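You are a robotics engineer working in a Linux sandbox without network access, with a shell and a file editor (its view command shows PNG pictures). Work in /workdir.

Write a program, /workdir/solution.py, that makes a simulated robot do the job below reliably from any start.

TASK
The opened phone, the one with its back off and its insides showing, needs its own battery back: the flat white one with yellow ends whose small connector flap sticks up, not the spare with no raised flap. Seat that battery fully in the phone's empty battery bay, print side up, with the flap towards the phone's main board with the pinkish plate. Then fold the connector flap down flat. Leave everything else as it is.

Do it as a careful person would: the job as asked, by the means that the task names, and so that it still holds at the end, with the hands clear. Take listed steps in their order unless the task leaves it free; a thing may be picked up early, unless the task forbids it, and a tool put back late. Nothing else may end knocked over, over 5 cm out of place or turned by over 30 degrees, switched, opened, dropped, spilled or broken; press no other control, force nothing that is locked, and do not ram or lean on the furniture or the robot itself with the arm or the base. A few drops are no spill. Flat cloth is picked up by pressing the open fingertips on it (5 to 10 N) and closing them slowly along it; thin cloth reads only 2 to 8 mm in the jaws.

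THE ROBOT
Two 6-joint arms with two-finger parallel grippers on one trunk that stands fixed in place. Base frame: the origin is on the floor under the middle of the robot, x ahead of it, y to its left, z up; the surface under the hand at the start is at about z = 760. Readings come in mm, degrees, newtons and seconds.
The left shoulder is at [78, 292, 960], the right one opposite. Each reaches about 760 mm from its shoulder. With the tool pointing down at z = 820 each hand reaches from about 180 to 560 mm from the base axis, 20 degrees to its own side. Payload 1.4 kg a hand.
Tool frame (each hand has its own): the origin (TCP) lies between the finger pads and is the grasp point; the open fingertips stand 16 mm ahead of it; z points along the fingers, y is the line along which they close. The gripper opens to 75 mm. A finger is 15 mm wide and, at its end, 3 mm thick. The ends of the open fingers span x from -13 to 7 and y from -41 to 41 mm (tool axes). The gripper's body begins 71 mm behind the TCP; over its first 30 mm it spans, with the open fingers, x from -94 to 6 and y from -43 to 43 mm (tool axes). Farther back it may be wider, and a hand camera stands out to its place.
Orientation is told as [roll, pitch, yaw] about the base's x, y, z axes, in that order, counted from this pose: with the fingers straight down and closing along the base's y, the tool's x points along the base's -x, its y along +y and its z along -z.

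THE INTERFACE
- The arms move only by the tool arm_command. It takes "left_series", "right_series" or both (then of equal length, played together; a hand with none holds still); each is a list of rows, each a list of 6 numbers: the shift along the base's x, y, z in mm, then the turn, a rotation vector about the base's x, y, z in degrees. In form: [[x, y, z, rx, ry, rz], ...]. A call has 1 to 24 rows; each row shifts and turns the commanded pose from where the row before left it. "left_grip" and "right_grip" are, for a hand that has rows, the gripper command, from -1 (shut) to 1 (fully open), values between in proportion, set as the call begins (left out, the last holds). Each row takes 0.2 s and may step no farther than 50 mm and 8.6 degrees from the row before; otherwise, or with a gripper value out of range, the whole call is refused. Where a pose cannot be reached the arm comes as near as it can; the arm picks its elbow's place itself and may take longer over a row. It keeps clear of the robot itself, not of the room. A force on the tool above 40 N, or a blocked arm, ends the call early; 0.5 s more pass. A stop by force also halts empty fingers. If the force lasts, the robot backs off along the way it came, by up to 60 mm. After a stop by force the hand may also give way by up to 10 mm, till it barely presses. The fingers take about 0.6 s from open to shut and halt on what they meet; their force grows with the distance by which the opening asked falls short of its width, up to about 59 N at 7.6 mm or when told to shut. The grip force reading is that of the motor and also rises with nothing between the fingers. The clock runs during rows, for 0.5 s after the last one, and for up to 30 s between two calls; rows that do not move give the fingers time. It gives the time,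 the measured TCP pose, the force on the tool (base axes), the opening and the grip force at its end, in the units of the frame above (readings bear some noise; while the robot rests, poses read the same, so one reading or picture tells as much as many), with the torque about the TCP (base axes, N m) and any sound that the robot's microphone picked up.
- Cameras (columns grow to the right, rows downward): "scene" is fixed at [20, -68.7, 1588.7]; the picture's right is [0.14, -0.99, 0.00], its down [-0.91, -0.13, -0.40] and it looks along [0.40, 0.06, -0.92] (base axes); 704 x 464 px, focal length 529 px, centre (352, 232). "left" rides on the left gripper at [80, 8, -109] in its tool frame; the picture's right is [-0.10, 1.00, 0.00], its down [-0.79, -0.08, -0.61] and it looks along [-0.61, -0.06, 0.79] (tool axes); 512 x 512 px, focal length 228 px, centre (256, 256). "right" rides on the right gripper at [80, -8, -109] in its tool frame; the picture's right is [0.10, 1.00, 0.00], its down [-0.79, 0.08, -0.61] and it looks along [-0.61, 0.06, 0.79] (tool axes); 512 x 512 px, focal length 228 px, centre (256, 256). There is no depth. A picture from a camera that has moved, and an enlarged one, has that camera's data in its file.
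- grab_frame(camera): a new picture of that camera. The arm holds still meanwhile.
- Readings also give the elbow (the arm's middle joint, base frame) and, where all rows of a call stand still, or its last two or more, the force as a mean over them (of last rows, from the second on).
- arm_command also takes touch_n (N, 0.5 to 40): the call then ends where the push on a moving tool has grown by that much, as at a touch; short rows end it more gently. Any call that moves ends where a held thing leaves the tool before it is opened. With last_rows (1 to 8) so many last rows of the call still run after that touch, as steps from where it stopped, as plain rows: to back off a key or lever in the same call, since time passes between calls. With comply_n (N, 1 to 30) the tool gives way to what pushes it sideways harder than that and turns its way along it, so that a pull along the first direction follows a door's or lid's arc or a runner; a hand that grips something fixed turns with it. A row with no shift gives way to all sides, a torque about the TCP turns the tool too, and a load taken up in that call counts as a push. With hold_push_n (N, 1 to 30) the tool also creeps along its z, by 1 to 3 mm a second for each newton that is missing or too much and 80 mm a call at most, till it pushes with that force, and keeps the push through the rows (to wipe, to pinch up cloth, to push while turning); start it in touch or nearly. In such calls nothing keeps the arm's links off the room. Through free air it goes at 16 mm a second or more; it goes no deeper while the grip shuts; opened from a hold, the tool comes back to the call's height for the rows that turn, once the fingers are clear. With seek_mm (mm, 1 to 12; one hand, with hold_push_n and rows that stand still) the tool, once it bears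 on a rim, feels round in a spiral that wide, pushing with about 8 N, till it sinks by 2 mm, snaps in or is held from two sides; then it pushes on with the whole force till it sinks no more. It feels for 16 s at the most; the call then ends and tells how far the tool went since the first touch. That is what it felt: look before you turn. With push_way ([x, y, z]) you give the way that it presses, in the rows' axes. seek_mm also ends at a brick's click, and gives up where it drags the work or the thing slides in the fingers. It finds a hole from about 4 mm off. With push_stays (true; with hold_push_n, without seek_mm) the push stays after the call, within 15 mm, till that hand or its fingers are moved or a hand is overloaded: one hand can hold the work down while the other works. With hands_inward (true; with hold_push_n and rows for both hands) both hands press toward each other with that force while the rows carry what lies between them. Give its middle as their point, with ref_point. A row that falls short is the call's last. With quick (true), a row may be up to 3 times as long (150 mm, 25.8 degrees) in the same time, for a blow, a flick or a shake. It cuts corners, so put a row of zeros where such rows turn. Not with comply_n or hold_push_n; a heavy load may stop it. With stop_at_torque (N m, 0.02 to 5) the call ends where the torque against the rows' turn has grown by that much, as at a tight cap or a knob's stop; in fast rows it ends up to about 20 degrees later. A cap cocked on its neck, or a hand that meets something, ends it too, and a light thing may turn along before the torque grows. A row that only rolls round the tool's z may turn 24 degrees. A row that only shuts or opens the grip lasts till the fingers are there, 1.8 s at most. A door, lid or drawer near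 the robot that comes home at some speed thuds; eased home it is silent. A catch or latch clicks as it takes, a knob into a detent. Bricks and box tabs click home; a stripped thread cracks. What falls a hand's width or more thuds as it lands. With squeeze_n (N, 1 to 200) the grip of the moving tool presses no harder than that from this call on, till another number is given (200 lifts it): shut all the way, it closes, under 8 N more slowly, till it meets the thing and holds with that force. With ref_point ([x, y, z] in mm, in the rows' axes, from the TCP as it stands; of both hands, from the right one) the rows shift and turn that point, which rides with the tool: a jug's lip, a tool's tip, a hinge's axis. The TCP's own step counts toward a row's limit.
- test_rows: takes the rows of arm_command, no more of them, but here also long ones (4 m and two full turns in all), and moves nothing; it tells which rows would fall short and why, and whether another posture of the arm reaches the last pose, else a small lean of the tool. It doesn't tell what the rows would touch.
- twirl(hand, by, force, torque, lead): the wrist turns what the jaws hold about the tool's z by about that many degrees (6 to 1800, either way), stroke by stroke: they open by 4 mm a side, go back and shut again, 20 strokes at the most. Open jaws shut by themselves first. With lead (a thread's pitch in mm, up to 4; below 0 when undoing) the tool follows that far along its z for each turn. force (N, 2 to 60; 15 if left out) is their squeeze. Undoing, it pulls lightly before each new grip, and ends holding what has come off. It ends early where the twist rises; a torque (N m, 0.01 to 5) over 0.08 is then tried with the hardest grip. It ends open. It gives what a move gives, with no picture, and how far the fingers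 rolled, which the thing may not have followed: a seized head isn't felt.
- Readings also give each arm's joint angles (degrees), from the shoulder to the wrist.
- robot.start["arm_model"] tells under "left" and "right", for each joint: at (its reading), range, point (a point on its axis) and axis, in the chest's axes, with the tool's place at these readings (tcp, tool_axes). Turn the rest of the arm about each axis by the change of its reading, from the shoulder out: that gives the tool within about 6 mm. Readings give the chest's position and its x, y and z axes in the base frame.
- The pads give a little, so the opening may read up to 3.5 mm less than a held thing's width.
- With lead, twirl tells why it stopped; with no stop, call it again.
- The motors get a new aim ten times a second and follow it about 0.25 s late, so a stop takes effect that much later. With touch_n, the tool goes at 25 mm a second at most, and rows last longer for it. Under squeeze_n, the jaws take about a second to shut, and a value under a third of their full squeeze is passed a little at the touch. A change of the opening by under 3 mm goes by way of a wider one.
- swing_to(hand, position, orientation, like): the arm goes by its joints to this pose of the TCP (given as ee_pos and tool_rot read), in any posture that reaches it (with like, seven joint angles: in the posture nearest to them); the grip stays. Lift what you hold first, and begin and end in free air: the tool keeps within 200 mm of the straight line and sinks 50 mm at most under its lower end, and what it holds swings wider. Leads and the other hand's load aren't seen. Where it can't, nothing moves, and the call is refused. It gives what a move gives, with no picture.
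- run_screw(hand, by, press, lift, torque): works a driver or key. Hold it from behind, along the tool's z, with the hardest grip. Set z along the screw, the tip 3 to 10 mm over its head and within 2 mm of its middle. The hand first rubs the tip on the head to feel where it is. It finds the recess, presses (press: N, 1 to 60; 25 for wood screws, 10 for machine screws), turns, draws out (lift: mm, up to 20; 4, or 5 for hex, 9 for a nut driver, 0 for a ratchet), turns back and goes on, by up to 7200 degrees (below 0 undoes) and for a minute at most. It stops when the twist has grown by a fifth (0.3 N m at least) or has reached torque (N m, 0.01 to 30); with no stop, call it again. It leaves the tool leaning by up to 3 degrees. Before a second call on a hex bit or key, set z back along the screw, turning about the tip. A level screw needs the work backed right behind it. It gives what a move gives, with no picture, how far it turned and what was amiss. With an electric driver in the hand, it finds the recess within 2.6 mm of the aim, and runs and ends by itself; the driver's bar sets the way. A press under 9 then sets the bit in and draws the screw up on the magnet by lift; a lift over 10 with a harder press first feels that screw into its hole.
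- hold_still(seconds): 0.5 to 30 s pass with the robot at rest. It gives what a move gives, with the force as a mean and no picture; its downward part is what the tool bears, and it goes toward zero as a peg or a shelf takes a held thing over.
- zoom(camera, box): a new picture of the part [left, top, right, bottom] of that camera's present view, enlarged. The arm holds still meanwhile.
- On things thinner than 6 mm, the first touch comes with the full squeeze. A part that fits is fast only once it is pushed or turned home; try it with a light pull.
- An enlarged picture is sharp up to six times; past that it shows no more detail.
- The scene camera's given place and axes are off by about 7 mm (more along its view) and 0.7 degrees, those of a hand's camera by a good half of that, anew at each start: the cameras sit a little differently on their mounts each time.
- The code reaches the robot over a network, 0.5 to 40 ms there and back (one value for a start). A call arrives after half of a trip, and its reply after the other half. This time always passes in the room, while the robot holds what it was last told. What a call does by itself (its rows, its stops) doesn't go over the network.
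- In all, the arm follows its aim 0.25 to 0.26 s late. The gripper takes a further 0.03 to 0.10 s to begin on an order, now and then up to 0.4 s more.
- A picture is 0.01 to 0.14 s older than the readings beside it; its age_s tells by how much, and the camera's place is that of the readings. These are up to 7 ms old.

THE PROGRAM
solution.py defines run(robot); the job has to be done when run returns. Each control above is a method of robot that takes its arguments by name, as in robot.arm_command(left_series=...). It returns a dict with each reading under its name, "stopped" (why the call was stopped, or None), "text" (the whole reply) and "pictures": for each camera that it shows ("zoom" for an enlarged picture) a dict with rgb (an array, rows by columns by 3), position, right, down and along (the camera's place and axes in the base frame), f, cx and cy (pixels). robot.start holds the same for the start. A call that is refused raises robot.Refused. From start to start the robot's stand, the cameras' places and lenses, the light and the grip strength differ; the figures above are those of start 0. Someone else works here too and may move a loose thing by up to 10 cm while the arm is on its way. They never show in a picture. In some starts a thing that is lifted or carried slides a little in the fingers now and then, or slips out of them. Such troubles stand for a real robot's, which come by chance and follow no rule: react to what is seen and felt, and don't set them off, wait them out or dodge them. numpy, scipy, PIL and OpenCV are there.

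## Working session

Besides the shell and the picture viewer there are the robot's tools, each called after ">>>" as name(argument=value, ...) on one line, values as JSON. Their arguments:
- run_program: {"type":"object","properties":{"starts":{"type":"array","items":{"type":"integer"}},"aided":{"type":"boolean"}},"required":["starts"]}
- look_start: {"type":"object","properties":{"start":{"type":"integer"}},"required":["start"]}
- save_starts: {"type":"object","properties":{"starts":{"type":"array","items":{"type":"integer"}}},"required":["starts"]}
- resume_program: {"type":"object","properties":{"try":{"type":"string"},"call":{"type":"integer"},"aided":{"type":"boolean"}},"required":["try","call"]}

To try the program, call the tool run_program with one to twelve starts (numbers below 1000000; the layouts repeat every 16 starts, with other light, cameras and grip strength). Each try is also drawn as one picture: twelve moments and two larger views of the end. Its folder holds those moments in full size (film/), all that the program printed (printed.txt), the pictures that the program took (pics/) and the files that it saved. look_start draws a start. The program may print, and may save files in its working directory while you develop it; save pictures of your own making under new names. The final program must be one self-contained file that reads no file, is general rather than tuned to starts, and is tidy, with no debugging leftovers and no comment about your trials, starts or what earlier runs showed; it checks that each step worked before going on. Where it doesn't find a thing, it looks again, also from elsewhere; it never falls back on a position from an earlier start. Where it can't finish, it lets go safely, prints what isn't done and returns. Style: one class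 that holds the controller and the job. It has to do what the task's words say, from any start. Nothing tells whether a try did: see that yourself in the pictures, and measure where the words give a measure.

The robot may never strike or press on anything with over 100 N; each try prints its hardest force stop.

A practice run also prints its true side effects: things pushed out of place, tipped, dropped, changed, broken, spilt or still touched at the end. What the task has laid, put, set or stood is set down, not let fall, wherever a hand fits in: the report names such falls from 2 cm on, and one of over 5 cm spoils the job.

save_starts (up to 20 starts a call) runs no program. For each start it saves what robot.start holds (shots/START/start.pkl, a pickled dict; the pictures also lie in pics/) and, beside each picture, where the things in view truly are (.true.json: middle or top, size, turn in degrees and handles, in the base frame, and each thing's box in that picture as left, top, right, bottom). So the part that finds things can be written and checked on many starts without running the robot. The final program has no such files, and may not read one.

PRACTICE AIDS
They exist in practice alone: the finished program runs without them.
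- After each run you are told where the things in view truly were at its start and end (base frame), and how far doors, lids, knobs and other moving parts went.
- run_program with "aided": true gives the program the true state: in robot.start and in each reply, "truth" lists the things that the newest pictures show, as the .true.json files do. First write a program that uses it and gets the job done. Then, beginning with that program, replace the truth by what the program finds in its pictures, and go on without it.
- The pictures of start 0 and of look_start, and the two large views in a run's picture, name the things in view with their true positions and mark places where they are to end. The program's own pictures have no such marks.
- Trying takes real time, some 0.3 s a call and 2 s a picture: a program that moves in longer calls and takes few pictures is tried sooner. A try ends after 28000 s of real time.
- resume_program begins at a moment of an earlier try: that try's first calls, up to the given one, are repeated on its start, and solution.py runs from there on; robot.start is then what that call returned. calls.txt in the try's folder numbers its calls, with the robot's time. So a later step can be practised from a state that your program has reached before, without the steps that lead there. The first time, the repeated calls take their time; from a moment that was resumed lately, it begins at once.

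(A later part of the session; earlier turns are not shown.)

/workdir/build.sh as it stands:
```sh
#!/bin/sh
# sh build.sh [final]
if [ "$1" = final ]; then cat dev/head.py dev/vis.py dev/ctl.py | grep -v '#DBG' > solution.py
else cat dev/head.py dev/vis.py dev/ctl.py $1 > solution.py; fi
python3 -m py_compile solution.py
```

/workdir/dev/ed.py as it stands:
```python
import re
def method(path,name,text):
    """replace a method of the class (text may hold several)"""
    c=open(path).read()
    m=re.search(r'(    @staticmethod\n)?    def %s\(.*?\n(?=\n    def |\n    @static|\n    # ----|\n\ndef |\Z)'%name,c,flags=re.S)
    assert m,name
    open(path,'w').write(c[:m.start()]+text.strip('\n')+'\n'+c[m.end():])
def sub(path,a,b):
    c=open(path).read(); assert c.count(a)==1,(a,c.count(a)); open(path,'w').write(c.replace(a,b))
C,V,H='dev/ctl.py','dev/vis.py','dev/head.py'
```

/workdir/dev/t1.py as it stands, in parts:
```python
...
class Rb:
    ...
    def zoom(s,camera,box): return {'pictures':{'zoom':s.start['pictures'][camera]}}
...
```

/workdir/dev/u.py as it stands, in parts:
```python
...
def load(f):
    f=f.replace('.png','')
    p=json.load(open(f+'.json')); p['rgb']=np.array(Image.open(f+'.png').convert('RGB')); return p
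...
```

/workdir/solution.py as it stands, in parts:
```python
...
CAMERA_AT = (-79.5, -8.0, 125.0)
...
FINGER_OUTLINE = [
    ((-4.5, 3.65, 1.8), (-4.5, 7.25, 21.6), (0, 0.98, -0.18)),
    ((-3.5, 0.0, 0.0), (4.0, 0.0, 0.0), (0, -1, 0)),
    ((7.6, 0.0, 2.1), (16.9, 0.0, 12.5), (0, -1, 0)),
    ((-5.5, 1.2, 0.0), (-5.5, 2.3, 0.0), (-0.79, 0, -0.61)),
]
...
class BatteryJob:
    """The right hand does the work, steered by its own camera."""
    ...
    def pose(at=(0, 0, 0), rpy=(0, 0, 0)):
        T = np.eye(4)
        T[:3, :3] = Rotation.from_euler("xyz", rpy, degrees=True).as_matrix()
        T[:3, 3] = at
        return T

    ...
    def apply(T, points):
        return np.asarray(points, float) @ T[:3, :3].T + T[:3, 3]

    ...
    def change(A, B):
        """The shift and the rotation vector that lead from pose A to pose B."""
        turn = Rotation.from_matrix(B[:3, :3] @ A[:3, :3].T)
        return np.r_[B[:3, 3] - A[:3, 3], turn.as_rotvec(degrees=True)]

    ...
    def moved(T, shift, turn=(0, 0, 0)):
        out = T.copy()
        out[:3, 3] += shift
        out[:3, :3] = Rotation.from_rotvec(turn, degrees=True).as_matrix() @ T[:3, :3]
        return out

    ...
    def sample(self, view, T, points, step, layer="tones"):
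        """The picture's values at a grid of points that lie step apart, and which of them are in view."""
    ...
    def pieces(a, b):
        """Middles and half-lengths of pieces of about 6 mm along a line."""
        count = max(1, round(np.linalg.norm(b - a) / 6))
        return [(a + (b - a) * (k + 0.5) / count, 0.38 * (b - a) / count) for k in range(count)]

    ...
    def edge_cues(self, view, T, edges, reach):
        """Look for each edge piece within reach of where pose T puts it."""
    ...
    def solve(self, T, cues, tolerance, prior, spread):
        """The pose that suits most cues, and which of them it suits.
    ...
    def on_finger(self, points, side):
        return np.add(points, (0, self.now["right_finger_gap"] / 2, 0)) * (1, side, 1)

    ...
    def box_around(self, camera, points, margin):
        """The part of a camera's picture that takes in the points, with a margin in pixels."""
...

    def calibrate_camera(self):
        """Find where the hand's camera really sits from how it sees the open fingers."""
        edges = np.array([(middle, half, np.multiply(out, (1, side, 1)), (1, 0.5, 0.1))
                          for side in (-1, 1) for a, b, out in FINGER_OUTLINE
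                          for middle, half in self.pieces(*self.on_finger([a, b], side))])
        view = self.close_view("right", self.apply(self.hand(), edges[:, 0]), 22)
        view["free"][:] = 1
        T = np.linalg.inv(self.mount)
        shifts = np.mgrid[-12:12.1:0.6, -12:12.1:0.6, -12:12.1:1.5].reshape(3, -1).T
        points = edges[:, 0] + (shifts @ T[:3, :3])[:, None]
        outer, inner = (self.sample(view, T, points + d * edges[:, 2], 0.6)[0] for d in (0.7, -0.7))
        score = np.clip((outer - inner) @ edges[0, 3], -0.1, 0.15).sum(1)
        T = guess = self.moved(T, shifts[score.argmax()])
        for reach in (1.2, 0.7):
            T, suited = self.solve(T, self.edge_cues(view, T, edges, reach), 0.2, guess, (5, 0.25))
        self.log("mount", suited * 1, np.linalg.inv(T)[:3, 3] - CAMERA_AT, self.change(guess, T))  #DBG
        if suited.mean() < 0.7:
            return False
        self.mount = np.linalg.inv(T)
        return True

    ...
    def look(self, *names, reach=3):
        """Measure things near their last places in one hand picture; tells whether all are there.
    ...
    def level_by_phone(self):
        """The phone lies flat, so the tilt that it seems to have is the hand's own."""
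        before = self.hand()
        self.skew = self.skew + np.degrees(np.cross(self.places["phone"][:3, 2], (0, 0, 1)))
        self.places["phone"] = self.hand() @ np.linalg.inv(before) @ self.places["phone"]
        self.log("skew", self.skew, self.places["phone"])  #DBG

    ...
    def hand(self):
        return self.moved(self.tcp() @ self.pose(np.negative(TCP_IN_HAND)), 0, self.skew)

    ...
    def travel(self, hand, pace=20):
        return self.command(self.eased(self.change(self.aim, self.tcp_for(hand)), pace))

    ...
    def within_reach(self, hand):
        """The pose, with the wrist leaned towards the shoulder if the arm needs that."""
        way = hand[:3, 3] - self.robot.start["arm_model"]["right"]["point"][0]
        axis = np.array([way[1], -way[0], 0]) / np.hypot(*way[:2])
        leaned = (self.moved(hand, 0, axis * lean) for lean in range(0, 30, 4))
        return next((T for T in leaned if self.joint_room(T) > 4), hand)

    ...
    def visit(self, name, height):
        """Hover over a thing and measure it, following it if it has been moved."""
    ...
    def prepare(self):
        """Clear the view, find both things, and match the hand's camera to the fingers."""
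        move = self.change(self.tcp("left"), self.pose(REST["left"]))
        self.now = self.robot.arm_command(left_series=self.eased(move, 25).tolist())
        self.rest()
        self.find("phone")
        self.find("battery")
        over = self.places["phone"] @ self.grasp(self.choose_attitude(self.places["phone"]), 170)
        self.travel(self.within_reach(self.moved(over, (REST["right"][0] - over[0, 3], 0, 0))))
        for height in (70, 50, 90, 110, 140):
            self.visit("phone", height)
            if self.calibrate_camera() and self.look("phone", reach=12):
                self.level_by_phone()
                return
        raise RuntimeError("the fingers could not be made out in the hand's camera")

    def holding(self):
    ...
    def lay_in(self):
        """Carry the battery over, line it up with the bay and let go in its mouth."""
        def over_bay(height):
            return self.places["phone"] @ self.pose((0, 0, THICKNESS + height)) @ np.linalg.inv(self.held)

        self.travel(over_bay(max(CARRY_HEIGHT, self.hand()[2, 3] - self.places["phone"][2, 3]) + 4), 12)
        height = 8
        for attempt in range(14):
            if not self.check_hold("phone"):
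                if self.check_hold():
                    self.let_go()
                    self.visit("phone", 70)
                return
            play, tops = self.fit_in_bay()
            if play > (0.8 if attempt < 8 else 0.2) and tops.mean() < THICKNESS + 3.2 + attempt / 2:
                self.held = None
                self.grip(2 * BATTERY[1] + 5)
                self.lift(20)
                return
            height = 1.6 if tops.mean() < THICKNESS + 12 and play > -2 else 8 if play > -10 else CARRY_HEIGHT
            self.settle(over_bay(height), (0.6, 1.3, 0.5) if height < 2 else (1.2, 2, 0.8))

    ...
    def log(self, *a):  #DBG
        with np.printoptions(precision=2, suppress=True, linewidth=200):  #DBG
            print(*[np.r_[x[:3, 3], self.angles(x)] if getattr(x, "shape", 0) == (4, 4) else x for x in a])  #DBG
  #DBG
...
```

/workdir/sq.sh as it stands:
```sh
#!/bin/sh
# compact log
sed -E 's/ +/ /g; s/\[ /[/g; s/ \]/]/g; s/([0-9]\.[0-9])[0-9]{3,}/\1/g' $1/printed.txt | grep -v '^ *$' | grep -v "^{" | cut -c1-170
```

View /tmp/cal.png

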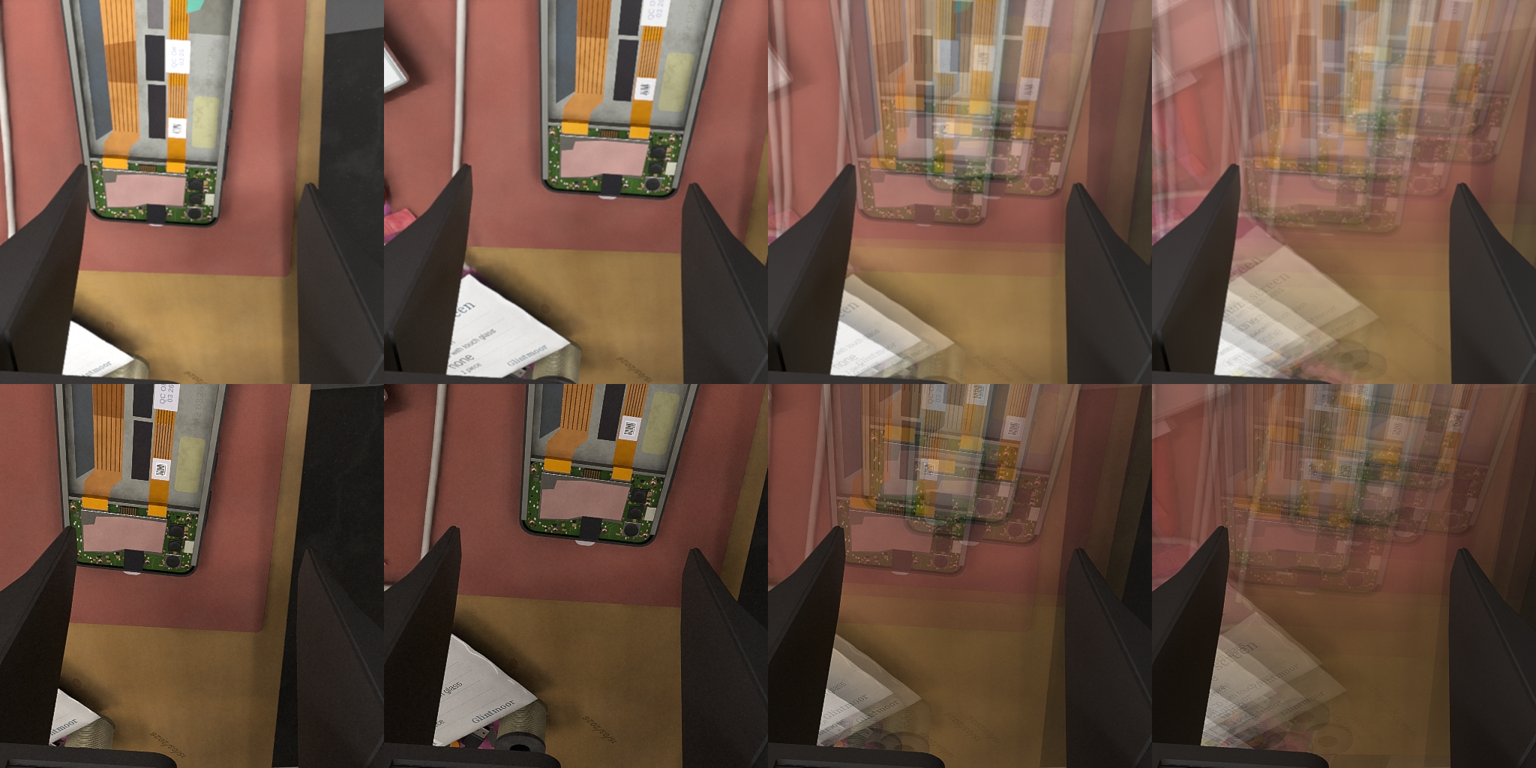

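```bash
cd /workdir; cat > dev/e8.py <<'E'
from ed import *
method(C, "calibrate_camera", '''    def fit_fingers(self, view, edges):
        """The camera's pose on the hand that suits the fingers' edges, and how many of them it misses."""
        T = np.linalg.inv(self.mount)
        shifts = np.mgrid[-12:12.1:0.6, -12:12.1:0.6, -18:18.1:2].reshape(3, -1).T
        points = edges[:, 0] + (shifts @ T[:3, :3])[:, None]
        outer, inner = (self.sample(view, T, points + d * edges[:, 2], 0.6)[0] for d in (0.7, -0.7))
        score = np.clip((outer - inner) @ edges[0, 3], -0.1, 0.15).sum(1)
        T = guess = self.moved(T, shifts[score.argmax()])
        for reach in (1.2, 0.7):
            T, suited = self.solve(T, self.edge_cues(view, T, edges, reach), 0.2, guess, (5, 0.25))
        self.log("mount", suited * 1, np.linalg.inv(T)[:3, 3] - CAMERA_AT, self.change(guess, T))  #DBG
        return np.linalg.inv(T), len(edges) - suited.sum()

    def calibrate_camera(self):
        """Find where the hand's camera really sits from how it sees the open fingers.

        They are dark, and so is much behind them: in the mean of pictures from several places
        they stay sharp while the background evens out.
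        """
        edges = np.array([(middle, half, np.multiply(out, (1, side, 1)), (1, 0.5, 0.1))
                          for side in (-1, 1) for a, b, out in FINGER_OUTLINE
                          for middle, half in self.pieces(*self.on_finger([a, b], side))])
        start, images = self.hand(), []
        box = self.box_around("right", self.apply(start, edges[:, 0]), 30)
        for shift in ((15, 20, -20), (55, 40, 5), (35, 15, 0), (70, 25, 20), (20, 45, -10), (0, 0, 0)):
            self.travel(self.within_reach(self.moved(start, shift)))
            picture = self.robot.zoom(camera="right", box=box)["pictures"]["zoom"]
            images.append(picture["rgb"])
            if len(images) >= 3:
                view = self.view(dict(picture, rgb=np.mean(images, 0)), True)
                view["free"][:] = 1
                mount, misses = self.fit_fingers(view, edges)
                if misses <= len(images) // 2:
                    self.mount = mount
                    return
        raise RuntimeError("the fingers could not be made out in the hand's camera")
''')
sub(C, '''        for height in (70, 50, 90, 110, 140):
            self.visit("phone", height)
            if self.calibrate_camera() and self.look("phone", reach=12):
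                self.level_by_phone()
                return
        raise RuntimeError("the fingers could not be made out in the hand's camera")
''', '''        self.visit("phone", 70)
        self.calibrate_camera()
        self.visit("phone", 70)
        self.level_by_phone()
''')
E
PYTHONPATH=dev python3 dev/e8.py && sh build.sh && cat > dev/t8.py <<'E'
import sys,pickle,glob,numpy as np
sys.path.insert(0,'.')
import solution as S
np.set_printoptions(precision=2,suppress=True,linewidth=200)
class R: start={"right_ee_pos":[0,0,0],"right_tool_rot":[0,0,0],"right_finger_gap":75.1}
self=S.BatteryJob(R); self.log=lambda *a:None
edges = np.array([(middle, half, np.multiply(out, (1, side, 1)), (1, 0.5, 0.1))
                  for side in (-1, 1) for a, b, out in S.FINGER_OUTLINE
                  for middle, half in self.pieces(*self.on_finger([a, b], side))])
m0=self.mount.copy()
rng=np.random.default_rng(0)
for d in sorted(glob.glob('runs/020_start*')):
    pics=pickle.load(open(d+'/cal.pkl','rb'))
    self.mount=m0
    view=self.view(dict(pics[0][1],rgb=np.mean([pics[i][1]['rgb'] for i in (5,3,1)],0)),True); view['free'][:]=1
    M,miss=self.fit_fingers(view,edges)
    errs=[]
    for k in range(12):
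        self.mount=M@self.pose(rng.uniform(-1,1,3)*(12,12,19))
        M2,m2=self.fit_fingers(view,edges); errs.append((np.linalg.norm(M2[:3,3]-M[:3,3]),m2))
    print(d,M[:3,3]-S.CAMERA_AT,miss,np.max(errs,0))
E
python3 dev/t8.py; grep -c "def fit_fingers" solution.py; tail -4 solution.py
```

```text
runs/020_start17 [-6.87  1.85  1.78] 0 [0.1 0. ]
runs/020_start25 [ 1.67 -0.51 -9.52] 1 [0.14 1.  ]
runs/020_start27 [ 1.47 -0.86 -0.76] 0 [0.11 0.  ]
runs/020_start28 [-1.37  0.09  2.07] 0 [0.16 0.  ]
runs/020_start35 [-6.68 -1.49  3.66] 0 [0.1 0. ]
runs/020_start433 [2.38 1.41 0.86] 0 [0.04 0.  ]
1
    job = BatteryJob(robot); job.work()  #DBG
    import pickle; pickle.dump(job.fits, open("fits.pkl", "wb"))  #DBG
    print(" " * 1500); return  #DBG
    BatteryJob(robot).work()
```

```bash
cd /workdir; cat > dev/e9.py <<'E'
from ed import *
sub(C, 'else x for x in a])  #DBG', 'else x for x in a], file=open("log.txt", "a"))  #DBG')
sub(C, '    print(" " * 1500); return  #DBG', '    return  #DBG')
E
PYTHONPATH=dev python3 dev/e9.py && sh build.sh && sed -i 's#\$1/printed.txt#$1/log.txt#' sq.sh && cat > sum.sh <<'E'
#!/bin/sh
for d in "$@"; do
echo "$d | $(sh sq.sh $d | grep '^mount' | cut -d']' -f1,2 | sed -E 's/([01]) ([01]) /\1\2/g' | tr '\n' ' ') | $(sh sq.sh $d | grep '^held' | head -1 | cut -c1-24) | grips $(grep -c '^before grip' $d/log.txt) slips $(grep -c 'left the tool' $d/log.txt) snap $(grep -c snap $d/log.txt) thud $(grep -c thud $d/log.txt) | $(grep '^LIE' $d/log.txt | cut -c5-7 | tr '\n' ' ')| presses $(grep -c '^pressed' $d/log.txt)"
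done
E
echo ok; grep -c 'log.txt' solution.py
```

```text
ok
1
```

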